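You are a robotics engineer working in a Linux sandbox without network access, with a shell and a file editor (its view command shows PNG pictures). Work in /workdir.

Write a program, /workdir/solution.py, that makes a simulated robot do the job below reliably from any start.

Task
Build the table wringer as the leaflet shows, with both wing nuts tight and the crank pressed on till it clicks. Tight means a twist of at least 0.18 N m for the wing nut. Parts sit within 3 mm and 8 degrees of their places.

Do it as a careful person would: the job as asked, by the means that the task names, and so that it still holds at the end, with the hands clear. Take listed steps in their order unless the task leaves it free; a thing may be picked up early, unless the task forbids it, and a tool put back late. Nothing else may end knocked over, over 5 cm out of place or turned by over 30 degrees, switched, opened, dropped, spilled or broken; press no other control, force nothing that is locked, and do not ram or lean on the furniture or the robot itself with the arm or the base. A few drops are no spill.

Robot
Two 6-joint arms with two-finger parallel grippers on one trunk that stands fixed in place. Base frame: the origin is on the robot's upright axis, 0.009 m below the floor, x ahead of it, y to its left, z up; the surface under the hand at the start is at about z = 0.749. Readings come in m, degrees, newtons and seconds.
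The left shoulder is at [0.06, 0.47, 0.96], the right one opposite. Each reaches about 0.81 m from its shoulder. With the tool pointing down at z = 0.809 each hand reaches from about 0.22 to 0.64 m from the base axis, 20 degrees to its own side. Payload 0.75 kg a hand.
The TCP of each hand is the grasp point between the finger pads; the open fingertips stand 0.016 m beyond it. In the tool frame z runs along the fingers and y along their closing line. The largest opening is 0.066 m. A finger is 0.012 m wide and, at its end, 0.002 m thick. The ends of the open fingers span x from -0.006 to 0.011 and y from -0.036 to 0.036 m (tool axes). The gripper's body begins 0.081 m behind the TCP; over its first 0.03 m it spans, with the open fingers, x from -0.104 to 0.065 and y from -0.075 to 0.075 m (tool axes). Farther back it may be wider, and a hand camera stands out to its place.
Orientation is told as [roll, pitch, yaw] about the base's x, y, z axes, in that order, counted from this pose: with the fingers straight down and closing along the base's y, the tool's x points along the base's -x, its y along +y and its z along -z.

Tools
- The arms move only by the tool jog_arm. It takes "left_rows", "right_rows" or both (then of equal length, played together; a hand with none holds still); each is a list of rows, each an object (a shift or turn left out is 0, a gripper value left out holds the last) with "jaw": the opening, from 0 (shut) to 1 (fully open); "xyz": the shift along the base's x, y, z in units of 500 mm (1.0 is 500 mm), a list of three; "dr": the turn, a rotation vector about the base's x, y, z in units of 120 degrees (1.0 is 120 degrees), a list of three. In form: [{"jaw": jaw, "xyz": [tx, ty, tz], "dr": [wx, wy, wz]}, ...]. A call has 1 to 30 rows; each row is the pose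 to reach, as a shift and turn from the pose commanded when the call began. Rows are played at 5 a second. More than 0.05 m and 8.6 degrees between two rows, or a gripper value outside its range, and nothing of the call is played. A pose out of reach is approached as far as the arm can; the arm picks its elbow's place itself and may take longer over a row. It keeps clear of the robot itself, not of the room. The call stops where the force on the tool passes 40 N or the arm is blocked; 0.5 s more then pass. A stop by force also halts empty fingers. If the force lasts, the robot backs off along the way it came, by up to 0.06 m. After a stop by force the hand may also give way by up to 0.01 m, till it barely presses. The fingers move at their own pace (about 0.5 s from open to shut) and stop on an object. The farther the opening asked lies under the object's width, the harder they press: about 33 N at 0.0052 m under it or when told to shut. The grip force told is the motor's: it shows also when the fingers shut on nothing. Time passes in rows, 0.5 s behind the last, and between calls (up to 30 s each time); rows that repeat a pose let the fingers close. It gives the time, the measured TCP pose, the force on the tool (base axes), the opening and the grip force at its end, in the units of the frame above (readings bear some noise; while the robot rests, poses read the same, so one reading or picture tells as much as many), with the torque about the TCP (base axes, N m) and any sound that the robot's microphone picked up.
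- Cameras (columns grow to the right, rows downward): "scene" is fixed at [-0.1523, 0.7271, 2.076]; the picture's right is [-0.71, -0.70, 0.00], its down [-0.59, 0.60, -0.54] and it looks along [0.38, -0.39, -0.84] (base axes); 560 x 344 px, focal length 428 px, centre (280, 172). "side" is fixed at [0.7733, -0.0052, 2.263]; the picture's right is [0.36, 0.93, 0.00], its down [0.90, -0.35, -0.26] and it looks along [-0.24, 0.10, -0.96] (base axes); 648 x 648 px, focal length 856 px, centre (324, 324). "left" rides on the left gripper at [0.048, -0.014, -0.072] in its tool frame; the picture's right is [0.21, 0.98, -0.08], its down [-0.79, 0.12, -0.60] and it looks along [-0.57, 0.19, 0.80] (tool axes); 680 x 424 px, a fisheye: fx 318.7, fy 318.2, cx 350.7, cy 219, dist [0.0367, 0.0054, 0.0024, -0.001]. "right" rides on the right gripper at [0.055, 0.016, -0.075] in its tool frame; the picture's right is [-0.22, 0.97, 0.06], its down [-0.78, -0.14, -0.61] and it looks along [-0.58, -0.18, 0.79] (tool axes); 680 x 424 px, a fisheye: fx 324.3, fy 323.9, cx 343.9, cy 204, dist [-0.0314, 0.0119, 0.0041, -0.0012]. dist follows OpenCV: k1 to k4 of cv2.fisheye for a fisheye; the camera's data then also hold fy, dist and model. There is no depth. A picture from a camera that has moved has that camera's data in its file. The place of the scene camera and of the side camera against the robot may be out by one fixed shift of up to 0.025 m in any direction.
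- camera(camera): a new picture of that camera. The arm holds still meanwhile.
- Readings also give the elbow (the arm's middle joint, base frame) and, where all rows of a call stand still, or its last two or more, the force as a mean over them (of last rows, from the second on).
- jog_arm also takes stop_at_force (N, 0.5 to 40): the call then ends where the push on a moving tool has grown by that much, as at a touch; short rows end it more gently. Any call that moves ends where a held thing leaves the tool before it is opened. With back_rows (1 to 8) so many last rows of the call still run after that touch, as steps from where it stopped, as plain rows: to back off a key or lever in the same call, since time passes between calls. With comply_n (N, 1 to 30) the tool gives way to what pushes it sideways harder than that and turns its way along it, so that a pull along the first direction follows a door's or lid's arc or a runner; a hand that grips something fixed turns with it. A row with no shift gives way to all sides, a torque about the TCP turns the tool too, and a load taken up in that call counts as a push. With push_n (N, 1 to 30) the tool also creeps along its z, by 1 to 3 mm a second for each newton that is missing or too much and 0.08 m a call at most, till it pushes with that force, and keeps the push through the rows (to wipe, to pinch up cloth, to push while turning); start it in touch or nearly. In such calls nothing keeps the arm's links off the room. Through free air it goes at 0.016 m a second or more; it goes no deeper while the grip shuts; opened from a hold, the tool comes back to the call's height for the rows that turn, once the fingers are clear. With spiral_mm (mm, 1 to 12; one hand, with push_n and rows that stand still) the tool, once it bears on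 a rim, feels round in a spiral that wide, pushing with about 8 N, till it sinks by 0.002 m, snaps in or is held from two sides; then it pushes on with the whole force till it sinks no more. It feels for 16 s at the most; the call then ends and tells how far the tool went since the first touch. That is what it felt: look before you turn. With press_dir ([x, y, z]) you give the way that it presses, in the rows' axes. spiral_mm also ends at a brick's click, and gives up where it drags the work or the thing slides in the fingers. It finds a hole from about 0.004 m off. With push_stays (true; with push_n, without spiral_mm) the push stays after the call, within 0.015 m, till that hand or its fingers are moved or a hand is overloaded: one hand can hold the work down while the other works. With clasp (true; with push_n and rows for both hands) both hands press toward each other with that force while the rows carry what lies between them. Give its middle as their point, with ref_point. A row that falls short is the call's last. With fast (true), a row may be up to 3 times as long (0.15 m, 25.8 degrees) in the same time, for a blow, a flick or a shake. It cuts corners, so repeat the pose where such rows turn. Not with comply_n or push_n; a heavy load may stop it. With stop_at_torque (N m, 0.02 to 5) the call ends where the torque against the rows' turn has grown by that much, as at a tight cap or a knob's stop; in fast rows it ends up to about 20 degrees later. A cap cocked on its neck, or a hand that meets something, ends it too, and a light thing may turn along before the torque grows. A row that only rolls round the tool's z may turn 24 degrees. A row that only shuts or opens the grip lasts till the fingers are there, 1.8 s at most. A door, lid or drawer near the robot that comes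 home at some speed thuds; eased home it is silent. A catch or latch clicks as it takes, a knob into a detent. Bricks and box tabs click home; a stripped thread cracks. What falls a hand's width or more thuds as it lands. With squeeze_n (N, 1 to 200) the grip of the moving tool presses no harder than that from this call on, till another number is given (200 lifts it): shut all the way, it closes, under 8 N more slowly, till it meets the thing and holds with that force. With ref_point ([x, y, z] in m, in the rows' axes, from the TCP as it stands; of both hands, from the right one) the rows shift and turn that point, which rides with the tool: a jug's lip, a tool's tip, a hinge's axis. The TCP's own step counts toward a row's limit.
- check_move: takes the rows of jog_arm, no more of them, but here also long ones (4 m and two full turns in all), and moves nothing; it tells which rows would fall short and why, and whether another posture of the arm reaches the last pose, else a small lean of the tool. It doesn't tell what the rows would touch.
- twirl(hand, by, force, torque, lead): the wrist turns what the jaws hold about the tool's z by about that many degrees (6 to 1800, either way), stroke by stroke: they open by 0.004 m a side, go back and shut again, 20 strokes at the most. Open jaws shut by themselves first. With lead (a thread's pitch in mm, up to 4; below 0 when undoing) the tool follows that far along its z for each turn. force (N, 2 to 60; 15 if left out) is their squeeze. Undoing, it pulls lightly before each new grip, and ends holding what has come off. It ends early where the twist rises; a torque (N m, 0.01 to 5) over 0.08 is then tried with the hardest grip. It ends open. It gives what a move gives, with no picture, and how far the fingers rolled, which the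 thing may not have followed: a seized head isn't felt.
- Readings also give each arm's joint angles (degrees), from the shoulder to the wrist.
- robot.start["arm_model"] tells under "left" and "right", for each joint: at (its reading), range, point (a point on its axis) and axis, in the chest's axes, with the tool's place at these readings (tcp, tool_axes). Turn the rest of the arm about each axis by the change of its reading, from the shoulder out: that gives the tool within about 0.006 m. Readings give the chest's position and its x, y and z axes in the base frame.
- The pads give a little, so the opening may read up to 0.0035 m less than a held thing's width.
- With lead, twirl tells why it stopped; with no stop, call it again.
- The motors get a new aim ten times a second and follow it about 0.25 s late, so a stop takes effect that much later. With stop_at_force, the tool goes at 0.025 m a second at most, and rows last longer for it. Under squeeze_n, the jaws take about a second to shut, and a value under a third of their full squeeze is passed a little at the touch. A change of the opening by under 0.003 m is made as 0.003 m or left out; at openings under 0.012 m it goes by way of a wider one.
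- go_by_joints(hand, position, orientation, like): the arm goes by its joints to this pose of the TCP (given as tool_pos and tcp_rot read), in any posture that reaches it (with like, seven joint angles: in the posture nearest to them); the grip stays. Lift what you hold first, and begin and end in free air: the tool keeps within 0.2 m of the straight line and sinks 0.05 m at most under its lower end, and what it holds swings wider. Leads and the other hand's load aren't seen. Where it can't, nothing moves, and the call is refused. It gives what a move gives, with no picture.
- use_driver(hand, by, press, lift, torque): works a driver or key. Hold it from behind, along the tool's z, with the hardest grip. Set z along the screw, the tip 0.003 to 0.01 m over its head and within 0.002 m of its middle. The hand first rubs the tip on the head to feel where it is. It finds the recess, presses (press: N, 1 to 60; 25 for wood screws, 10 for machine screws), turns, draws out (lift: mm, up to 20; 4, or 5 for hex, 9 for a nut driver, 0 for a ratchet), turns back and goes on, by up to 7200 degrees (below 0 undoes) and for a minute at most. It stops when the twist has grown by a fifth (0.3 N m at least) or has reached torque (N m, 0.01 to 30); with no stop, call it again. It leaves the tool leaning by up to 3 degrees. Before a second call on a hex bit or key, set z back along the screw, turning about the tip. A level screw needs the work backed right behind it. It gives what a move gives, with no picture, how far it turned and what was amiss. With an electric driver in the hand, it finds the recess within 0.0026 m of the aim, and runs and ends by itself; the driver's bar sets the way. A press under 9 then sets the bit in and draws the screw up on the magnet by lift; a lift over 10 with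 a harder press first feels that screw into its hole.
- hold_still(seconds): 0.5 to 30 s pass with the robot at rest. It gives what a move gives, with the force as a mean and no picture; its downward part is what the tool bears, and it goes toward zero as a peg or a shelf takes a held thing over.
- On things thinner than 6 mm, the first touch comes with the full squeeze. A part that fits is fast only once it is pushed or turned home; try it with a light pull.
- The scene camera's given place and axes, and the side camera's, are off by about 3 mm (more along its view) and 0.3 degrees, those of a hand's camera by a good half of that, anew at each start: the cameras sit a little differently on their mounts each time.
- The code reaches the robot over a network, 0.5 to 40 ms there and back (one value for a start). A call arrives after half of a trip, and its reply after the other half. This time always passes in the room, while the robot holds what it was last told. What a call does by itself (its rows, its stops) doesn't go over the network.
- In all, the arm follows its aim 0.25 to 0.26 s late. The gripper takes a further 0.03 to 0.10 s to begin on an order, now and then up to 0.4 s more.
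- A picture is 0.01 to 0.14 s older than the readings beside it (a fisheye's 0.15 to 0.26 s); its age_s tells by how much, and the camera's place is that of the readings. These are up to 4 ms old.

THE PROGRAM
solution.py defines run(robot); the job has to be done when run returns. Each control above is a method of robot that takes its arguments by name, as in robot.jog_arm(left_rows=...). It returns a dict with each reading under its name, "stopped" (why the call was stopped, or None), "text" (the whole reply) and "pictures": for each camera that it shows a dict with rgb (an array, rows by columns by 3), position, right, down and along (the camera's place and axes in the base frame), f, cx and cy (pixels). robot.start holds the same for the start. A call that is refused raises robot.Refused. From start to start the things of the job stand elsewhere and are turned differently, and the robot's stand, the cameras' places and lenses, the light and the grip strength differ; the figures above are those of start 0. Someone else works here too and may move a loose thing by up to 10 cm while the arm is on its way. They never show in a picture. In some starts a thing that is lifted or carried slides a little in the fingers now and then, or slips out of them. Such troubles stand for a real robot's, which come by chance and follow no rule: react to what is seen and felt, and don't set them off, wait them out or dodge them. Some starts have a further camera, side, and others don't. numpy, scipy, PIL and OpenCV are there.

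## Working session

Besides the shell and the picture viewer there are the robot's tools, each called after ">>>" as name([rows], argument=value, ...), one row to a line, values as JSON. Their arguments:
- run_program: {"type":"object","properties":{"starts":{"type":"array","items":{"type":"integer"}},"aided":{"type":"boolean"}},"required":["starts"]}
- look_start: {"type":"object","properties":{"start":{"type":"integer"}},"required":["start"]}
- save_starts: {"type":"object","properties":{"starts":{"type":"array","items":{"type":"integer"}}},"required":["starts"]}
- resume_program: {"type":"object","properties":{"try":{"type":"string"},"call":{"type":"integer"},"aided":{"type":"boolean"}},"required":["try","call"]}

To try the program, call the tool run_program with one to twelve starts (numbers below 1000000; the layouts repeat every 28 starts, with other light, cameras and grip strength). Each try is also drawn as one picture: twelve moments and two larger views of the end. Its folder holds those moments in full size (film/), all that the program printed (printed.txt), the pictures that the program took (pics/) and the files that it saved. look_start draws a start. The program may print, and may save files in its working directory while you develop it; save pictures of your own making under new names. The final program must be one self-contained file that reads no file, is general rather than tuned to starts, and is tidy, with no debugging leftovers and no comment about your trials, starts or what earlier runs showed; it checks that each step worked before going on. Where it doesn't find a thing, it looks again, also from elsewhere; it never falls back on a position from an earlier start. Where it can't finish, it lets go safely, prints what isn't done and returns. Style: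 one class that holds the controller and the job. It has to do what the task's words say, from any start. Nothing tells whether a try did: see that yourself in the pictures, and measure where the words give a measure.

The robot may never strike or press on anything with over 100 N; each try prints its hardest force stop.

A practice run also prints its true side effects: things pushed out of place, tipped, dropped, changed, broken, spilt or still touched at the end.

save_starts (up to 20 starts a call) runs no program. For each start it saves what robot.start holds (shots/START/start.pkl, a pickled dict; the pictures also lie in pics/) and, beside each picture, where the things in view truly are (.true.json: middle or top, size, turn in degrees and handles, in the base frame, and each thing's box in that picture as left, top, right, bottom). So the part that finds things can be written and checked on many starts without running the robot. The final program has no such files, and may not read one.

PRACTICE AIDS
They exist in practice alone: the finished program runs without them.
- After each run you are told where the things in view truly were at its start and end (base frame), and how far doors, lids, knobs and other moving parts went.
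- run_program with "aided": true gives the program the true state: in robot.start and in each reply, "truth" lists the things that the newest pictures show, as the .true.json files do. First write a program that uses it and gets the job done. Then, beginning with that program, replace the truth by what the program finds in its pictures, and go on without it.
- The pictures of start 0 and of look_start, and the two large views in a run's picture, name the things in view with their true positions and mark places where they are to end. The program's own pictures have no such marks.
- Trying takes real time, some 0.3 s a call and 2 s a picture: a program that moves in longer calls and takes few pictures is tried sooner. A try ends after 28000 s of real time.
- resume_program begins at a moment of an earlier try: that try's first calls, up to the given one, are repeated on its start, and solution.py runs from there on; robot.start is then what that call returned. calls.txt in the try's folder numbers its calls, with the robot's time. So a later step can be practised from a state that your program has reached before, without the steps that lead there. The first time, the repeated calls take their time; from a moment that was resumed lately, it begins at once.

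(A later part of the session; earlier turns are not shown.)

```bash
cd /workdir; cat src/g_move.py src/h_look.py
```

```text
# ---------------------------------------------------------------- the controller and the job

# Poses high over the table: azimuth, radius, tilt and roll, as for the left hand.
OUTLOOKS = [(22, 0.44, 5, 0), (10, 0.22, -15, -25), (-15, 0.24, -15, 0), (-55, 0.36, -12, 25),
            (-50, 0.49, 10, 0), (-25, 0.5, 12, -20), (-5, 0.42, -10, 0)]
PARKED = (5, 0.24, -5, 0)
SIDESTEPS = MM * np.array([(0, 0), (0, 0), (1, 0), (-1, 0), (0, 1), (0, -1), (2, 0), (-2, 0)])
# The pan's way into its pocket: along it, towards the gripped side and up, how far it is tipped,
# and the newtons with which it is pushed along and aside.
PAN_PATH = [(-9, -5, 15, 1, 0, 0), (-9, -5, 6, 1, 0, 0), (-9, 2, 6, 1, 0, 1), (3, 2, 6, 1, 2.3, 0.7),
            (2, 1.5, -2, 0, 2, 0.5), (0, 0, -1, 0, 0, 0)]
SEAT_SLACK = {"pan": (7, 4, 3, 2, 1.5, 2), "crank": (4, 1.5, 1.5, 7, 4, 3)}
# How a loose crank may hang on its shaft: slid outwards, drooping and turned.
HANGS = [shift(z=out * MM) @ ry(0.8 * out) @ rz(turn) for out in (0, 6, 11, 16) for turn in range(-45, 46, 15)]
MOST_LEAD = 0.056   # with its command farther ahead than this, an arm counts as blocked
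SNUG, TIGHT, PITCH = 0.13, 0.42, 1 * MM   # twists in N m: a nut begins to bear, and is surely tight
THREAD = 5.5 * MM   # how high over its seat a loose nut rests
SPOT_CORNERS = np.array([(x, y, 0.003) for x in (-0.012, 0.012) for y in (-0.012, 0.012)])


class Setback(Exception):
    """A step did not work out."""


class WringerJob:
    def __init__(self, robot):
        self.robot = robot
        self.arms = {name: Record(name=name, bias=np.zeros(11), lens_shift=SAME, tint=None,
                                  sag=np.zeros(6), load=None, command=None) for name in HANDS}
        for hand, arm in self.arms.items():
            arm.mount = inv(read_tool(robot.start, hand)) @ camera_of(robot.start["pictures"][hand])[1]
        self.table, self.scale, self.busy = 0.74, 1.0, None
        self.snapped = self.frame_astray = False
        self.sightings, self.things, self.swept = [], [], []
        self.note(robot.start)

    # ------------------------------------------------------------ moving

    def note(self, reply):
        self.reply = reply
        self.snapped |= any(sound in str(reply.get("heard")) for sound in ("snap", "click"))
        for arm in self.arms.values():
            arm.joints = postures(arm.name, read_tool(reply, arm.name))
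            arm.tool = biased(arm.name, arm.bias, arm.joints)
            arm.width = reply[arm.name + "_width"]
        return reply

    def learn_sag(self, arm, travel):
        """Learns how far the joints rest from their command, friction aside."""
        lag = arm.joints - postures(arm.name, arm.command)
        shown = np.where(np.abs(travel) > 0.13, lag + np.sign(travel) * PLAY,
                         np.clip(arm.sag, lag - PLAY, lag + PLAY))
        arm.sag = np.clip(arm.sag + (0.85 if norm(travel) > 10 else 0.6) * (shown - arm.sag), -4, 4)
        arm.aim = arm.joints

    def reset_command(self, arm, joints):
        """Goes to a posture by an absolute order, after which the commanded pose is known."""
        pose = forward(arm.name, joints)
        turn = Rotation.from_matrix((pose @ DOWN)[:3, :3]).as_euler("xyz", degrees=True)
        side = -OUTWARD[arm.name]
        like = np.insert(joints * [side, 1, 1, side, 1, side], 2, 0)
        self.note(self.robot.go_by_joints(hand=arm.name, position=pose[:3, 3].tolist(),
                                          orientation=turn.tolist(), like=like.tolist()))
        arm.command, arm.aim, arm.sag, arm.in_step = pose, arm.joints, arm.joints - joints, True

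    def follow(self, arm, path, opening=None, free=True, **options):
        """Plays postures as rows, leading each joint by its sag and friction.

        free tells that the move ends without touching anything. Gives why it stopped, if it did.
        """
        orders, mark, before = [], arm.aim, arm.joints
        lead = np.clip(postures(arm.name, arm.command) + arm.sag - arm.aim, -PLAY, PLAY) * 0.7
        for joints in path:
            going = np.abs(joints - mark) > 0.05
            before = np.where(going & ((joints - mark) * lead < 0), mark, before)
            lead = np.where(going, np.sign(joints - mark) * PLAY, lead)
            mark = np.where(going, joints, mark)
            orders.append(forward(arm.name, joints - arm.sag + lead))
        jaw = {} if opening is None else {"jaw": float(np.clip(opening / OPEN, 0, 1))}
        for first in range(0, len(orders), 30):
            poses = [arm.command, *orders[first:first + 30]]
            strides = norm(np.reshape([gap(b, a) for a, b in zip(poses, poses[1:])], (-1, 2, 3)))
            fast = {"fast": True} if (strides > (0.049, 0.148)).any() else {}
            rows = [{"xyz": (step[:3] / 0.5).tolist(), "dr": (np.degrees(step[3:]) / 120).tolist(),
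                     **jaw} for step in (gap(pose, arm.command) for pose in poses[1:])]
            self.note(self.robot.jog_arm(**{arm.name + "_rows": rows}, **fast, **options))
            arm.command, arm.aim = poses[-1], path[-1]
            if self.reply["stopped"]:
                self.lose_step(arm)
                if "left the tool" in self.reply["stopped"]:
                    raise Setback("it has slipped out of the fingers")
                return self.reply["stopped"]
        if free:
            self.learn_sag(arm, arm.joints - before)
        return None

    def lose_step(self, arm):
        """After a stop the robot commands the pose that it has reached."""
        arm.command, arm.aim, arm.in_step = forward(arm.name, arm.joints - arm.sag), arm.joints, False

    def line(self, arm, *poses, pace=0.03, **options):
        """Moves the tool straight from pose to pose."""
        rows = [arm.aim]
        for pose in poses:
            start = biased(arm.name, arm.bias, rows[-1])
            step = gap(pose, start)
            path = solve(arm, np.array([moved(start, t * step) for t in np.linspace(0, 1, 25)]))
            if leeway(path).min() < min(-4, leeway(path[0])):
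                raise Setback("it is out of reach")
            rows.extend(paced(arm.name, path, pace))
        return self.follow(arm, rows[1:], **options)

    def settle(self, arm, pose, within=1.0, tries=3):
        """Corrects the tool until it is within some millimetres of a pose, sideways above all."""
        for _ in range(tries):
            error = gap(pose, arm.tool)
            if norm(error[3:]) < np.radians(0.7 * within):
                error[3:] = 0
            if norm(error * [1, 1, 0.35, 0.03, 0.03, 0.03]) < within * MM:
                return
            goal = solve(arm, moved(arm.tool, error))
            self.follow(arm, paced(arm.name, np.linspace(arm.aim, goal, 3), 0.015))

    def push(self, arm, tools, forces, rows=3):
        """Takes the tool through poses, leading the soft joints so that the fingertips exert forces."""
        path = [arm.aim]
        for joints, force in zip(solve(arm, np.reshape(tools, (-1, 4, 4))), np.reshape(forces, (-1, 3))):
            levers = levers_of(arm.name, joints)
            led = joints + np.degrees(levers @ force / STIFFNESS)
            most = np.degrees(MOST_LEAD / max(norm(levers[0]), 0.49))
            led[0] = np.clip(led[0], arm.joints[0] - most, arm.joints[0] + most)
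            path.extend(np.linspace(path[-1], led, 1 + rows + int(np.abs(led - path[-1]).max() / 2))[1:])
        return self.follow(arm, path[1:], free=False)

    def shove(self, arm, goal, way, most, done=lambda: False):
        """Presses along a way towards a pose, ever harder up to most newtons, and then eases off."""
        levers = levers_of(arm.name, arm.joints)
        give = way @ (levers.T / STIFFNESS @ levers) @ way
        lead, aside, left = 0, np.zeros(3), gap(goal, arm.tool)[:3] @ way
        for _ in range(50):
            if left < 0.6 * MM or lead > min(MOST_LEAD, most * give) or done():
                break
            lead += np.clip(0.8 * left, MM, max(2.5 * give, 2 * MM))
            if self.push(arm, shift(*aside - way * left) @ goal, way * lead / give):
                break
            error = gap(goal, arm.tool)[:3]
            self.trace("prod F%.1f r%.0f/%.0f" % (lead / give, -way @ self.reply["left_ft_force"], norm(np.array(self.reply["left_ft_force"]))), None, self.frame, gap(inv(self.frame.pose) @ arm.tool, inv(self.frame.pose) @ goal))
            lead, left = max(lead - left + error @ way, 0), error @ way
            aside = 0.6 * (aside + error - left * way)
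        self.push(arm, arm.tool, way * min(0.15 * lead / give, 5), 5)

    def take_turn(self, arm):
        """Only one arm at a time leaves its parking place."""
        if self.busy is not None and self.busy is not arm:
            self.go_aloft(self.busy, PARKED)
        self.busy = arm

    def travel(self, arm, pose, opening=None):
        """Moves the tool to a pose by a route that keeps it and its load clear of everything."""
        self.take_turn(arm)
        goal = solve(arm, pose)
        if leeway(goal) < -4:
            raise Setback("it is out of reach")
        carried = finger_points(max(arm.width, opening or 0))
        if arm.load:
            carried = np.vstack([carried, apply(arm.hold, sketch(arm.load.kind.form))])
        route, clear = safest_route(arm, goal, carried, self.ground(arm.load))
        paces = np.array([9, 12, 14, 17, 22, 32, 40 if arm.load else 60]) * MM
        if self.follow(arm, paced(arm.name, route, minimum_filter1d(paces[clear], 5)), opening):
            raise Setback("the arm was stopped on its way")
        if not arm.in_step:
            self.reset_command(arm, postures(arm.name, arm.command))

    def go_aloft(self, arm, outlook):
        azimuth, radius, tilt, roll = outlook
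        side = OUTWARD[arm.name]
        pose = polar(arm.name, side * azimuth, radius, 1.08, tilt, side * roll)
        if arm.command is None:
            self.reset_command(arm, solve(arm, pose))
        else:
            self.travel(arm, pose, OPEN)
        self.busy = None if outlook is PARKED else arm

    # ------------------------------------------------------------ looking

    def snap(self, arm):
        """Takes a picture once the arm is at rest; the camera's place tells where it has got to."""
        time.sleep(0.25)
        picture = self.robot.camera(camera=arm.name)["pictures"][arm.name]
        lens, camera = camera_of(picture)
        arm.joints = postures(arm.name, camera @ inv(arm.mount))
        arm.tool = biased(arm.name, arm.bias, arm.joints)
        return Record(hand=arm.name, lens=lens, joints=arm.joints, rgb=picture["rgb"], width=arm.width)

    def develop(self, view):
        arm = self.arms[view.hand]
        view.mount, view.blurred = arm.lens_shift @ arm.mount, {}
        view.pose = biased(arm.name, arm.bias, view.joints) @ view.mount
        view.light = blur((view.rgb / np.float32(255)) ** 2.2, 0.7)
        view.odds = paint_odds(view.rgb, arm.tint)
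        view.clear = clear_field(view.lens, view.rgb.shape[:2], view.mount, view.width)
        return view

    def look(self, arm):
        return self.develop(self.snap(arm))

    def tune_camera(self, arm, views):
        """Learns a camera's colour cast, and its true place from the open fingers in its view."""
        arm.tint = table_tint([view.rgb for view in views])
        for view in views[:4]:
            self.develop(view)
            view.pose, view.clear = view.mount, np.ones_like(view.clear)
        prior = expect(shape(finger_solids(views[0].width / MM), 1.0), SAME, (2, 2, 2, 0.1, 0.1, 0.1))
        arm.lens_shift = shift(*-fit(views[:4], prior, (), hunt(views[0], prior)).pose[:3, 3])

    def survey(self):
        """Views of the whole table from high up."""
        views = []
        for arm in self.arms.values():
            taken = []
            for outlook in OUTLOOKS:
                self.go_aloft(arm, outlook)
                taken.append(self.snap(arm))
            self.go_aloft(arm, PARKED)
            if arm.tint is None:
                self.tune_camera(arm, taken)
            views += map(self.develop, taken)
        return views

    def inspect(self, spot, distance=0.2, ignoring=(), away_from=(), hands=HANDS):
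        """A view of a spot from about a distance, from elsewhere than the given views."""
        ground, blocking, options = self.ground(), self.bodies(*ignoring), []
        way, slope, roll, far = np.reshape(np.meshgrid(
            np.arange(0, 360, 30), (12, 32, 52), np.arange(0, 360, 45), (1, 1.35, 1.8)), (4, -1))
        cameras = shift(*spot) @ rz(way) @ ry(slope) @ shift(z=distance * far) @ DOWN @ rz(roll)
        eyes = cameras[:, :3, 3]
        hidden = sum(cast_all([(form, shift(*-spot - aside) @ pose) for form, pose in blocking],
                              unit(eyes - spot))[0] < 1 for aside in SPOT_CORNERS)
        again = sum(np.exp(-8 * norm(unit(eyes - spot) - unit(view.pose[:3, 3] - spot)) ** 2)
                    for view in away_from)
        for arm in (self.arms[hand] for hand in hands):
            tools = cameras @ rx(-12) @ inv(arm.mount)
            clear = headroom(ground, apply_each(tools, finger_points(OPEN)))[:, 3] > 0.015
            cost = (effort(arm, tools, OPEN, ground, 0) + 4 * far + 2 * hidden + 6 * again + np.abs(slope - 25) / 20
                    + np.where(clear, norm(solve(arm, tools) - arm.joints) / 60, np.inf))
            options.append((cost.min() + 2 * (arm is not self.busy), arm, tools[cost.argmin()]))
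        cost, arm, tool = min(options, key=lambda option: option[0])
        if np.isinf(cost):
            raise Setback("no camera can get to see it")
        self.travel(arm, tool, OPEN)
        return self.look(arm)

    def sight(self, view, pose, anchor, reaches=(6, 3, 2)):
        prior = expect(self.frame.kind.form, pose, (25, 25, 25, 4, 4, 4), view.pose, view.pose[:3, 3])
        found = fit([view], prior, reaches=reaches)
        if found.score > 0.33 and found.count > 120:
            seen = inv(view.pose) @ found.pose
            seen[:3, 3] /= self.scale
            play = np.diag(np.repeat([MM, np.radians(0.2)], 3) ** 2)
            weights = np.linalg.inv(np.linalg.cholesky(np.linalg.inv(found.firmness) + play))
            return [Record(hand=view.hand, joints=view.joints, mount=view.mount, seen=seen,
                           weights=weights, anchor=anchor, pose=found.pose,
                           worth=found.score ** 3 * found.count)]
        return []

    def recalibrate(self, views=()):
        start = [*self.arms["left"].bias, *self.arms["right"].bias, self.table / MM, self.scale * 100]
        x, self.frame.pose, self.residuals = adjust(self.sightings, start)
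        self.arms["left"].bias, self.arms["right"].bias = x[:22].reshape(2, 11)
        self.table, self.scale = x[22] * MM, x[23] / 100
        for view in views:
            view.pose = biased(view.hand, self.arms[view.hand].bias, view.joints) @ view.mount

    def find_frame(self, views):
        self.frame = Record(kind=make_kinds(1.0)["frame"])
        spots = grid(0.015, self.table).reshape(-1, 3)
        rough = []
        for view in views:
            guess = sweep([view], self.frame.kind.form, np.eye(4), spots, range(0, 180, 10), 1)[0]
            if guess.score > 0.4:
                rough += self.sight(view, guess.pose, None, (25, 15, 10, 6, 3, 2))
        anchor = level(max(rough, key=lambda item: item.worth).pose, self.table)
        for item in rough:
            item.anchor = anchor
            if item.pose[:3, 0] @ anchor[:3, 0] < 0:
                item.seen, item.pose = item.seen @ rz(180), item.pose @ rz(180)
        self.sightings = [item for item in rough if norm(gap(item.pose, anchor) * [3, 3, 3, 1, 1, 1]) < 0.35]
        for _ in range(2):
            self.recalibrate(views)
            self.frame.kind = make_kinds(self.scale)["frame"]
            self.sightings = []
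            for view in views:
                prior = expect(self.frame.kind.form, self.frame.pose, (4, 4, 4, 1.2, 1.2, 0.8), view.pose, view.pose[:3, 3])
                self.sightings += self.sight(view, stepped(prior, hunt(view, prior)), self.frame.pose)
        self.recalibrate(views)

    def bodies(self, *without):
        return [(thing.kind.form, thing.pose) for thing in self.things
                if thing.pose is not None and not any(thing is other for other in without)]

    def named(self, name):
        return [thing for thing in self.things if thing.kind.name == name]

    def search_large(self, views, thing, lies=1):
        """The finds of a large thing in the views, the likeliest first."""
        kind, grey = self.kinds[thing.kind.name], self.named("grey roller")[0]
        spots = grid(np.clip(kind.form.radius / 12, 0.005, 0.015), self.table)
        spots, yaws, sizes = spots[within(spots, self.plot, 0)], np.arange(0, kind.period, 5), [kind]
        for other in self.things:
            if other is not thing and other.pose is not None and other.kind.name != "rest":
                spots = spots[berth(spots, corners_of(other)) > 0.012]
        if kind.name == "cream roller" and thing.last_seen is None:   # it shares the grey one's rest
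            beside = [(x, side * y, 0) for x in range(-12, 13, 4) for y in (68, 72, 76) for side in SIDES]
            spots = apply(level(grey.pose, self.table), np.array(beside) * self.scale * MM)
            yaws = heading(grey.pose[:3, 0]) + np.arange(-2, 3)
        if kind.name == "leaflet":
            spots, yaws = spots[spots[:, 0] > self.plot[0, 3]], np.arange(-110, -69, 5)
            sizes = [make_kinds(scale)["leaflet"] for scale in (0.92, 0.98, 1.04)]
        finds = [found for size in sizes for lie in size.lies[:lies]
                 for found in find_large(views, size, lie, spots, yaws, self.bodies(thing))]
        return sorted(finds, key=lambda found: -found.score)

    def search_small(self, views, lies=1):
        """Looks closely at the busiest spots in the views until no small part is missing."""
        small = [thing for thing in self.things if thing.kind.small and not thing.placed]
        kinds, close = [kind for kind in self.kinds.values() if kind.small], []
        if all(thing.pose is not None for thing in small):
            return
        spots = busy_spots(views, grid(0.005, self.table), self.plot, self.bodies())
        spots = spots[np.min([norm((spots - place)[:, :2]) for place in SHOULDER.values()], 0) < 0.76]
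        spots = list(spots[:4 + 2 * sum(thing.pose is None for thing in small)])
        while spots and any(thing.pose is None for thing in small):
            spot = spots.pop(0)
            if any(berth(spot, corners_of(t)) < 0.006 for t in small if t.pose is not None):
                continue
            showing = [view for view in close if norm(view.pose[:3, 3] - spot) < 0.27
                       and unhidden(view, spot + 2.5 * SPOT_CORNERS, self.bodies(*small))[1].all()]
            close.append(showing[-1] if showing else self.inspect(spot))
            finds = identify(close[-1], kinds, lies, spot, self.bodies())[:1]
            if finds and 0.085 < finds[0].score < 0.17:
                close.append(self.inspect(spot, 0.15, away_from=close[-1:]))
                finds += identify(close[-1], kinds, lies, spot, self.bodies())[:1]
            for found in sorted(finds, key=lambda found: -found.score)[:1]:
                same = [thing for thing in small if thing.kind is found.kind]
                away = [0 if t.pose is None else norm(middle(t) - middle(found)) for t in same]
                if np.mean([f.score for f in finds]) > 0.125 and min(away, default=1) < 0.13:
                    same[np.argmin(away)].pose = found.pose
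                    same[np.argmin(away)].score = found.score

    def tell_ends(self, thing, views):
        """Settles which way round a long thing lies, looking at its ends if need be."""
        kind, others = thing.kind, self.bodies(thing)
        views = best_views(views, kind.form, thing.pose, others, 6)
        shown = sum((marks_shown(view, kind, thing.pose, others) for view in views), np.zeros((2, 2)))
        for end in (*SIDES, *SIDES, None):
            lead = np.subtract(*shown[0] / (shown[1] + 5))
            if end is None or shown[1].min() > 20 and abs(lead) > 0.2:
                break
            views.append(self.inspect(apply(thing.pose, [end * 0.14, 0, kind.marks.centre[2]]),
                                      ignoring=[thing], away_from=views[-2:]))
            shown += marks_shown(views[-1], kind, thing.pose, others)
        thing.pose = thing.pose @ rz(180 * (lead < 0))

    def map_table(self):
        """Finds the frame, calibrates the arms on it, and finds the table and all else on it."""
        views = self.survey()
        self.find_frame(views)
        self.kinds = make_kinds(self.scale)
        self.capped_frame = shape(frame_solids() + bar_solids(POST_TOP), self.scale, 4)
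        self.things = [self.frame] + [Record(kind=kind, pose=None, end=1, placed=False, seated=False, grudges=0, failures=0, last_seen=None)
                                      for kind in list(self.kinds.values())[1:] for _ in range(kind.count)]
        self.plot = find_table(views, self.frame.pose[:3, 3], self.table)
        for arm in self.arms.values():
            arm.tint = tint_within([view for view in views if view.hand == arm.name], self.plot)
        views = [self.develop(view) for view in views]
        for name, least in (("leaflet", -1), ("bar", 0.65), ("grey roller", 0.65), ("cream roller", 0.4),
                            ("pan", 0.65), ("crank", 0.65)):
            thing = self.named(name)[0]
            for found in self.search_large(views, thing)[:1]:
                if found.score > least:
                    thing.kind, thing.pose, thing.score = found.kind, found.pose, found.score
                else:
                    self.confirm_large(views, thing)
            if thing.pose is None and "roller" in name:
                raise Setback(f"the {name} is nowhere to be seen")
            if name == "cream roller":
                self.named("rest")[0].pose = level((thing.pose + self.named("grey roller")[0].pose) / 2, self.table)
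        for drum in find_clutter(views, grid(0.01, self.table), self.plot, self.bodies()):
            if all(berth(middle(drum), apply(pose, form.corners)) > 0.04 for form, pose in self.bodies()):
                self.things.append(drum)
        for lies in (1, 2):
            self.search_small(views, lies)
        for thing in self.things:
            if thing.pose is not None and thing.kind.marks:
                self.tell_ends(thing, views)
        return True

    def confirm_large(self, views, thing):
        """Looks more closely at the places where the views may show a large thing."""
        for guess in self.search_large(views, thing, 2)[:4]:
            view = self.inspect(middle(guess), 0.2 + thing.kind.form.radius / 2)
            for found in self.search_large([view], thing, 2)[:1]:
                if found.score > 0.6:
                    thing.pose, thing.score = found.pose, found.score
                    return [view]
        return []

    def search_again(self, thing):
        """Looks for a lost part round its last place, and then all over the table."""
        views = []
        for wide in (False, False, True) if thing.last_seen is not None else (True,):
            views = self.survey() if wide else [self.inspect(thing.last_seen, 0.32, away_from=views)]
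            if thing.kind.small:
                self.search_small(views, 4)
            else:
                views += self.confirm_large(views, thing)
            if thing.pose is not None:
                if thing.kind.marks:
                    self.tell_ends(thing, views)
                return
        raise Setback("it is nowhere to be seen")

    def lose(self, thing):
        thing.last_seen, thing.pose = np.append(middle(thing)[:2], self.table), None
        thing.grudges, thing.placed = 0, False

    def see_lying(self, view, thing, afresh):
        """Updates where a part lies from a view close over it."""
        kind, others = thing.kind, self.bodies(thing)
        slack = ((4, 7) if kind.small else (7, 3)) if afresh else (2, 2)
        finds = [track(view, lying(kind, thing.pose, *slack), others, 600)]
        if afresh and kind.small:
            spot = np.append(middle(thing)[:2], self.table)
            for guess in identify(view, [kind], 4 if finds[0].score < 0.22 else 1, spot, others)[:1]:
                if norm(gap(nearest_twin(kind, guess.pose, finds[0].pose), finds[0].pose)) > 0.004:
                    finds.append(fit([view], lying(kind, guess.pose, 2, 4), others, reaches=(3, 2)))
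        found = max(finds, key=lambda found: (found.score + found.weakest) * (6 + max(found.pose[2, :3] @ thing.pose[2, :3], 0)))
        self.trace("lying", view, thing, found)
        if found.score < 0.14 or found.weakest < 0.08:
            self.lose(thing)
            raise Setback("it is not where it was")
        thing.pose = nearest_twin(kind, found.pose, thing.pose)

    def see_frame(self, view, millimetres=3, degrees=1):
        """Where the frame is for the arm that took a view, with that arm's small errors."""
        bar = [thing for thing in self.named("bar") if thing.seated]
        form = self.capped_frame if bar else self.frame.kind.form
        prior = expect(form, self.frame.pose, (millimetres, millimetres, 2, 0.5, 0.5, degrees))
        found = track(view, prior, self.bodies(self.frame, *bar), 300 if millimetres < 4 else 1500)
        self.trace("frame", view, self.frame, found)
        strayed = norm(gap(found.pose, self.frame.pose) * [1, 1, 0, 0, 0, 0.1]) > 0.008
        if found.score < 0.15 and found.count > 40 or strayed and millimetres < 4 and view.hand == "left":
            self.frame_astray = True
            raise Setback("the frame is not where it was")
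        return found.pose

    def find_frame_again(self):
        """Looks for the frame from farther off; the parts that are in it have moved along."""
        frame, views, spots = self.frame, [], grid(0.01, self.table)
        wringer = [frame, *(thing for thing in self.things if thing.kind.name in STAGES and thing.placed)]
        spots = spots[norm(spots - frame.pose[:3, 3]) < 0.16]
        for _ in range(3):
            views.append(self.inspect(middle(frame), 0.3, wringer, views, ["left"]))
            finds = find_large(views[-1:], frame.kind, SAME, spots, heading(frame.pose[:3, 0]) + np.arange(-60, 61, 5),
                               self.bodies(*wringer))
            finds = [track(views[-1], lying(frame.kind, guess.pose, 6, 2), self.bodies(*wringer))
                     for guess in (frame, *finds)]
            found = max(finds, key=lambda found: found.score)
            self.trace("again", views[-1], frame, found)
            if found.score > 0.22:
                motion, self.frame_astray = level(found.pose, self.table) @ inv(frame.pose), False
                for thing in wringer:
                    thing.pose = motion @ thing.pose
                return
        raise Setback("the frame is nowhere to be seen")

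    def see_load(self, arm, view):
        """Updates how a part sits in the fingers, where it may have slid."""
        thing, tips = arm.load, arm.tool @ TIP
        slack = np.array([2.5, 0.5, 2.5, 4 if thing.kind.name in ("pan", "crank") else 1.2,
                          6 if thing.kind.small else 3, 1.5])
        slips = (-0.009, 0, 0.009)
        if thing.kind.name == "pan" and abs(arm.hold[0, 0]) > 0.7:   # its ends are out of view
            slack[0], slips = 0.3, (0,)
        finds = [track(view, expect(thing.kind.form, arm.tool @ shift(x) @ arm.hold, slack * more, tips, tips[:3, 3]),
                       self.bodies(thing), 800)
                 for x, more in ((0, 1), *((x, (1.3, 1, 2, 1, 1.5, 1)) for x in slips))]
        found = max(finds, key=lambda found: (found.score + found.weakest) * (1 + 0.25 * (found is finds[0])))
        self.trace("load", view, thing, found)
        if found.score < 0.13:
            raise Setback("it has slipped in the fingers")
        thing.pose, arm.hold = found.pose, inv(arm.tool) @ found.pose
```

```bash
cd /workdir; cat src/k_fasten.py src/i_plan.py
```

```text
    # ------------------------------------------------------------ nuts and crank

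    def turn(self, arm, nut, grip, *angles, free=False):
        """Rolls the tool clockwise about a nut's axis; gives the twist that it then exerts."""
        self.line(arm, *nut @ rz(-np.array(angles, float)) @ grip, pace=0.07, free=free)
        return -read_tool(self.reply, arm.name)[:3, 2] @ self.reply[arm.name + "_moment"]

    def start_nut(self, arm, seat):
        """Turns a nut, held by the tips of its wings, onto its stud until it bears a pull."""
        lined_up, entry, _ = np.array(STAGES["wing nut"]) * self.scale * MM
        seats = seat @ rz(np.arange(0, 360, 5))
        seat = seats[np.abs(solve(arm, self.frame.pose @ seats @ inv(arm.hold))[:, 5] + 155).argmin()]
        for aside in SIDESTEPS:
            aim = shift(*aside) @ seat
            self.travel(arm, self.frame.pose @ shift(z=lined_up + 0.012) @ aim @ inv(arm.hold))
            base = self.line_up(arm, shift(z=lined_up) @ aim)
            pressed, grip = base @ shift(z=entry - 0.008) @ aim, inv(arm.hold)
            angles = np.arange(0, 311, 10)
            free = leeway(solve(arm, shift(z=0.012) @ pressed @ rz(-angles) @ grip)) > -3
            most = angles[np.cumprod(free) > 0].max(initial=0)
            if most < 240:
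                raise Setback("it sits askew in the fingers")
            self.lower(arm, base, aim, entry + 0.002, entry - 0.008, pace=0.004)
            self.turn(arm, pressed, grip, most / 3, most * 2 / 3, most)
            resting = arm.tool
            self.line(arm, shift(z=0.01) @ resting, pace=0.006, free=False)
            base = self.see_frame(self.check_load(arm))
            self.trace("pulltest %.1f" % (gap(arm.tool, resting)[2] * 1e3), None, arm.load, misfit("wing nut", inv(base) @ arm.load.pose, shift(z=entry) @ seat))
            if gap(arm.load.pose, base @ seat)[2] < entry + 0.001:
                self.line(arm, resting, pace=0.006, free=False)
                return self.leave_at(arm, shift(z=THREAD) @ self.frame.pose @ seat)
        raise Setback("its thread does not catch")

    def tighten(self, nut):
        """Runs a nut down by its boss; where that slips, the fingers' edges drive its wings."""
        arm, opening = self.arms["left"], nut.kind.grips[0].opening
        seat, grip = seat_of("wing nut", nut.end, self.scale), shift(z=0.0095) @ DOWN @ inv(TIP)
        height = max(gap(nut.pose, self.frame.pose @ seat)[2], 0)
        seat = seat @ rz(solve(arm, self.frame.pose @ seat @ grip)[5])   # its angles are the wrist's
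        self.travel(arm, shift(z=height + 0.03) @ self.frame.pose @ seat @ grip, opening)
        view = self.look(arm)
        seat = self.see_frame(view) @ seat
        seat = level(seat, seat[2, 3])
        found = max((track(view, expect(nut.kind.form, seat @ shift(z=height) @ rz(yaw), (1, 1, 2, 0.3, 0.3, 8)),
                           self.bodies(nut), 300) for yaw in range(0, 180, 20)), key=lambda f: f.score)
        self.trace("nut", view, nut, found)
        if found.score < 0.2:
            self.lose(nut)
            raise Setback("it is not on its stud")
        roll, twist = wrap(heading(seat[:3, 0]) - heading(found.pose[:3, 0]) + 150, 180) - 60, 0
        self.turn(arm, seat @ shift(z=height + 0.03), grip, roll, free=True)
        for _ in range(22):
            axis = seat @ shift(z=height)
            self.turn(arm, axis, grip, (arm.joints[5] + roll) / 2, roll, free=True)
            self.settle(arm, axis @ rz(-roll) @ grip, 2, 1)
            self.set_jaws(arm, 0)
            self.trace("boss w%.1f" % (arm.width * 1e3), None, nut, gap(arm.tool, seat @ rz(-roll) @ grip))
            if not 0.008 <= arm.width < 0.02:
                raise Setback("the fingers missed its boss")
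            twist = 0
            while twist < TIGHT and roll < (60 if twist < SNUG else 152):
                roll += 45 if twist < SNUG else 8
                twist = max(twist, self.turn(arm, axis, grip, roll))
                self.trace("twist %.2f" % twist, None, nut, gap(arm.tool, axis @ rz(-roll) @ grip))
            self.set_jaws(arm, opening)
            nut.pose = axis @ rz(90 - roll + 38 * (twist >= TIGHT))
            if twist >= TIGHT:
                break
            roll -= 180 if twist < SNUG else 195
            height = max(height - PITCH / 2, 0)
        self.withdraw(arm, back=0.04)
        if twist < TIGHT:
            raise Setback("it does not get tight")
        return True

    def feel_for_shaft(self, arm, base, seat):
        """Rubs the hub lightly across the shaft's end, this way and that, until it has slid on."""
        def place():
            return gap(inv(base) @ arm.tool @ arm.hold, seat)[:3]

        centre, offset, drag, idle = np.zeros(2), np.zeros(2), 1.0, 0
        for way in rz(152 * np.arange(45))[:, :2, 0]:
            before, reach = place(), min(0.5 + 0.7 * idle, 3 + 0.1 * idle) * MM
            self.trace("feel %.1f d%.1f" % (reach * 1e3, drag), None, arm.load, gap(inv(base) @ arm.tool @ arm.hold, seat))
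            pose = base @ shift(before[0], *(centre + offset + reach * way)) @ seat @ inv(arm.hold)
            force = [-2.5 - 0.12 * idle - 1.5 * (before[0] < 15 * MM), *(min(drag, idle / 2) * way)]
            if idle > np.interp(before[0] / MM, [3, 7, 9], [-1, 3, 20]) or self.push(arm, pose, base[:3, :3] @ force, 6):
                break
            lag, idle = centre + reach * way - place()[1:], idle + 1
            offset, drag = offset + 0.15 * lag, np.clip(drag + 0.15 * lag @ way / MM, 0, 2.5)
            if before[0] - place()[0] > MM and place()[0] < 20 * MM * self.scale:
                centre, offset, idle = centre + min(0.1 + 0.2 * idle, 0.7) * (place()[1:] - centre), offset / 2, 0
        return place()[0] < 8 * MM

    def slip_crank_on(self, arm, seat):
        """Slides the crank's hub onto the shaft, up to its catch."""
        self.snapped, base = False, self.frame.pose
        lined_up, entry, _ = np.array(STAGES["crank"]) * self.scale * MM
        self.travel(arm, base @ shift(lined_up, 0, 0.015) @ seat @ inv(arm.hold))
        for _ in range(3):
            for ahead in (22, 16, 12, 8, 4, 0):   # small steps, from which the joints' sag is learnt
                self.line(arm, base @ shift(entry + ahead * MM) @ seat @ inv(arm.hold), pace=0.006, free=ahead > 0)
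                if ahead in (22, 12):
                    base = self.see_frame(self.check_load(arm), 2, 0.5)
            if self.feel_for_shaft(arm, base, seat) and self.check_load(arm) and self.feel_for_shaft(arm, base, seat):
                depth = gap(inv(base) @ arm.tool @ arm.hold, seat)[0]
                self.ease_off_crank(arm, -base[:3, 0])
                self.expect_rollers(min(depth - 2 * MM, 0))
                return self.leave_at(arm, self.frame.pose @ shift(depth) @ seat_of("crank", 1, self.scale))
            self.line(arm, shift(*base[:3, 0] * 0.03) @ arm.tool, pace=0.008)
        raise Setback("it does not go on")

    def ease_off_crank(self, arm, inward):
        """Lets go with a finger braking the hub, so that the handle sinks without shaking it off."""
        resting, width, side = arm.tool, arm.width, np.copysign(1, -arm.tool[2, 1])
        self.set_jaws(arm, 0, 4)
        for room in (0.002, 0.004, 0.006):
            self.push(arm, resting @ shift(y=side * room), 7 * side * resting[:3, 1] + inward)
            self.set_jaws(arm, width + 2 * room)
            self.trace("feel open", None, arm.load, gap(arm.tool, resting))
        self.push(arm, resting, inward, 50)
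        self.trace("feel eased", None, arm.load, gap(arm.tool, resting))

    def press_crank(self, crank):
        """Sees to it that the crank has clicked home, and that the rollers are back in place."""
        if not self.snapped:
            error, hub = self.seat_error(crank), HUB_END * self.scale * MM
            start, goal = hub + error[0], (125 * self.scale + 61) * MM
            if start > goal + MM:
                self.prod(1, start, goal, 80.5, droop=0.022 * max(error[4], 0))
            self.clamp_crank(crank)
        self.persist(self.centre_rollers)   # pushed to their stop, they leave it no room to click
        if not self.snapped:
            raise Setback("it does not click home")
        return True

    def clamp_crank(self, crank):
        """Squeezes the crank's hub towards the cheek, with the inner finger holding the shaft."""
        arm, paths = self.arms["left"], clamp_paths(self.scale)
        easiest = effort(arm, self.frame.pose @ paths, OPEN, self.surroundings(), 0).max(1).argmin()
        side, path = SIDES[easiest], paths[easiest]
        self.travel(arm, self.frame.pose @ path[0], OPEN)
        base = self.see_frame(self.look(arm))
        for tool in base @ path[1:4]:
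            self.line(arm, tool, pace=0.005)
        for tool, lean in zip(base @ path[4:], (0, 2.5, 2)):   # it feels its way along the cheek
            astride = not self.push(arm, tool, lean * base[:3, 0], 6) and norm(gap(arm.tool, tool)[:2]) < 0.007
            self.trace("clamp at", None, crank, gap(inv(base) @ arm.tool, inv(base) @ tool))
            if not astride:
                break
        else:
            self.push(arm, base @ path[-1], base[:3, :3] @ [0, 6 * side, -24])
            self.set_jaws(arm, 0)
            self.trace("clamp shut %.1f" % (arm.width * 1e3), None, crank, gap(inv(base) @ arm.tool, path[-1]))
            if not self.snapped:   # let go at once, the catch would throw the crank off
                self.set_jaws(arm, 0, 2)
            self.set_jaws(arm, OPEN)
            self.push(arm, tool, base[:3, 0])
            self.expect_rollers(-5 * MM)
        self.push(arm, base @ path[5], base[:3, 0] * astride, 6)
        self.line(arm, *base @ path[[3, 0]], pace=0.01)
        if not astride:
            raise Setback("the fingers do not get astride its hub")

    def expect_rollers(self, offset):
        """Notes how far along the rollers have slid together, and with them a crank that is on."""
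        for thing in self.things:
            name = thing.kind.name
            if name in ("cream roller", "grey roller", "crank") and thing.placed:
                thing.pose = self.frame.pose @ shift(offset) @ seat_of(name, 1, self.scale)

    def centre_rollers(self):
        """Tells whether the rollers sit; if not, pushes the worse one back by its shaft's end."""
        offs = [self.seat_error(self.named(name)[0])[0] for name in ("cream roller", "grey roller")]
        upper = np.abs(offs).argmax()
        if abs(offs[upper]) < 1.8 * MM or abs(np.mean(offs)) < 0.6 * MM:
            return True
        end, left = np.sign(offs[upper]), 0.9 * (offs[upper] - np.mean(offs))
        x = (HUB_END if end > 0 and not upper else 156) * self.scale * MM
        self.prod(end, x + abs(offs[upper]), x + end * left, 80.5 + 40 * upper)
        self.expect_rollers(0.2 * np.mean(offs))
        return False

    def prod(self, end, start, goal, height, droop=0.0):
        """Pushes what stands out at an end of the wringer from one x to another, by the fingertips."""
        arm, way = self.arms["left"], np.array([-end, 0, 0])
        tools = rz(90 - 90 * end) @ shift(goal, 0, height * self.scale * MM) @ PRODS
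        ahead = shift(end * (start - goal), 0, -droop)
        ends = self.frame.pose @ np.array([SAME, shift(*-way * 0.016) @ ahead])[:, None] @ tools
        ground = self.surroundings(*self.named("crank") * int(height > 100))
        costs = effort(arm, ends, 0, ground, 0).max(0) - 3 * tools[:, :3, 2] @ way
        if np.isinf(costs.min()):
            raise Setback("no finger can reach its end")
        tool = tools[costs.argmin()]
        self.travel(arm, ends[1, costs.argmin()] @ shift(z=-0.06), OPEN)
        base = self.see_frame(self.look(arm), 2, 0.5)
        self.set_jaws(arm, 0)
        for back in (0.016, 0.01, 0.006, 0.003, 0):
            self.line(arm, base @ ahead @ shift(*-way * back) @ tool, pace=0.006, free=back > 0.004)
        self.shove(arm, base @ tool, base[:3, :3] @ way, 24)
        self.trace("prod %.1f" % ((start - goal) * 1e3), None, self.frame, gap(inv(base) @ arm.tool, tool))
        clear = base @ ahead @ shift(*-way * 0.008) @ tool
        self.line(arm, clear, clear @ shift(z=-0.06), pace=0.012)

    # ------------------------------------------------------------ planning

    def ground(self, *without, extra=()):
        return relief([*self.bodies(*without), *extra], self.table)

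    def surroundings(self, *also):
        """The relief without the wringer."""
        return self.ground(self.frame, *(thing for thing in self.things if thing.kind.name in STAGES),
                           extra=[(thing.kind.form, thing.pose) for thing in also])

    def seatings(self, thing, frame_pose):
        """The poses in which a part may sit, and the efforts by arm, grip and pose."""
        name = thing.kind.name
        lined_up, _, let_go = np.array(STAGES[name]) * self.scale * MM
        seats = seat_of(name, thing.end, self.scale) @ turns_at_seat(name)
        ground = self.ground(thing, self.frame, extra=[(self.frame.kind.form, frame_pose)])
        efforts = grip_efforts(self.arms.values(), thing.kind, frame_pose @ short_of(name, seats, let_go),
                               ground, 0.01 + (name != "crank") * (lined_up - let_go))
        efforts[:, [not grip.seats for grip in thing.kind.grips]] = np.inf
        if name == "crank":
            before = grip_efforts(self.arms.values(), thing.kind, frame_pose @ shift(lined_up) @ seats, ground, 0.015)
            efforts = np.maximum(efforts, before) + swing_cost(seats)[:, None]
        return (seats[:, None] @ thing.kind.twins).reshape(-1, 4, 4), efforts.reshape(*efforts.shape[:2], -1)

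    def next_leg(self, thing):
        """Plans a part's way to its seat, or out of the way of the frame if that is to move."""
        if thing.pose is None:
            self.search_again(thing)
        arms, ground, clearing = list(self.arms.values()), self.ground(thing), len(self.swept) > 0
        goal = self.swept[-1] if clearing else self.frame.pose
        final = self.seatings(thing, goal)[1].min(-1)
        if np.isinf(final.min()) and not clearing:
            raise Setback("no hand can reach its seat")
        thing.pose = shift(z=max(0, self.table - corners_of(thing)[:, 2].min())) @ thing.pose
        tipped = thing.pose[2, :3] @ thing.kind.lies[0][2, :3] < 0.7
        try:
            return relay(arms, thing, self.stops_for(thing, 4 if tipped else 1),
                         np.minimum(final, 20) if clearing else final, ground,
                         self.ground(thing, extra=[(self.frame.kind.form, goal)]), clearing)
        except Setback:
            if thing.kind.name == "bar" and grip_efforts(arms, thing.kind, thing.pose, ground).min() > 30:
                return bar_slide(arms, thing, ground, self.plot)
            if not thing.kind.small and thing.kind.name != "crank":
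                raise
        overhead = [other for other in self.things if "roller" in other.kind.name and other.seated]
        try:
            return odd_pinch(arms, thing, self.ground(thing, *overhead))
        except Setback:
            self.lose(thing)
            raise

    def stops_for(self, thing, lies):
        ahead = self.ground(thing, extra=[(self.frame.kind.form, pose) for pose in self.swept[::-2]])
        return free_stops(thing.kind, ahead, self.plot, lies)

    def next_pulls(self):
        loose = [thing for thing in self.things if thing.kind.name in STAGES]
        rollers = [thing for thing in loose if "roller" in thing.kind.name]
        fixed = self.ground(self.frame, *(thing for thing in loose if "roller" not in thing.kind.name))
        return plan_tow(self.arms["left"], self.frame, self.kinds, self.scale, fixed,
                        self.ground(self.frame), self.plot, np.array([middle(t) for t in rollers]))

    def in_the_way(self):
        """The loose parts that the frame would meet or shut in, in the order to move them."""
        outer = self.frame.kind.form.corners[:8]
        rims, found = apply_each(np.array([self.frame.pose, *self.swept]), outer), []
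        for thing in self.things:
            if thing.pose is None or thing.kind.name not in STAGES or "roller" in thing.kind.name:
                continue
            points = apply(thing.pose, sketch(thing.kind.form))
            gaps = [berth(points, rim).min() for rim in rims]
            if min(gaps) < min(0.01, gaps[0] - 0.003) or gaps[-1] < min(0.03, gaps[0] - 0.003):
                found.append(thing)
            elif gaps[-1] < min(0.07, gaps[0]) or not thing.kind.small:
                later = self.ground(thing, self.frame, extra=[(self.frame.kind.form, self.swept[-1])])
                if grip_efforts(self.arms.values(), thing.kind, thing.pose, later).min() > 7:
                    found.append(thing)
        return sorted(found, key=lambda thing: (not thing.kind.small, -thing.kind.form.radius))
```

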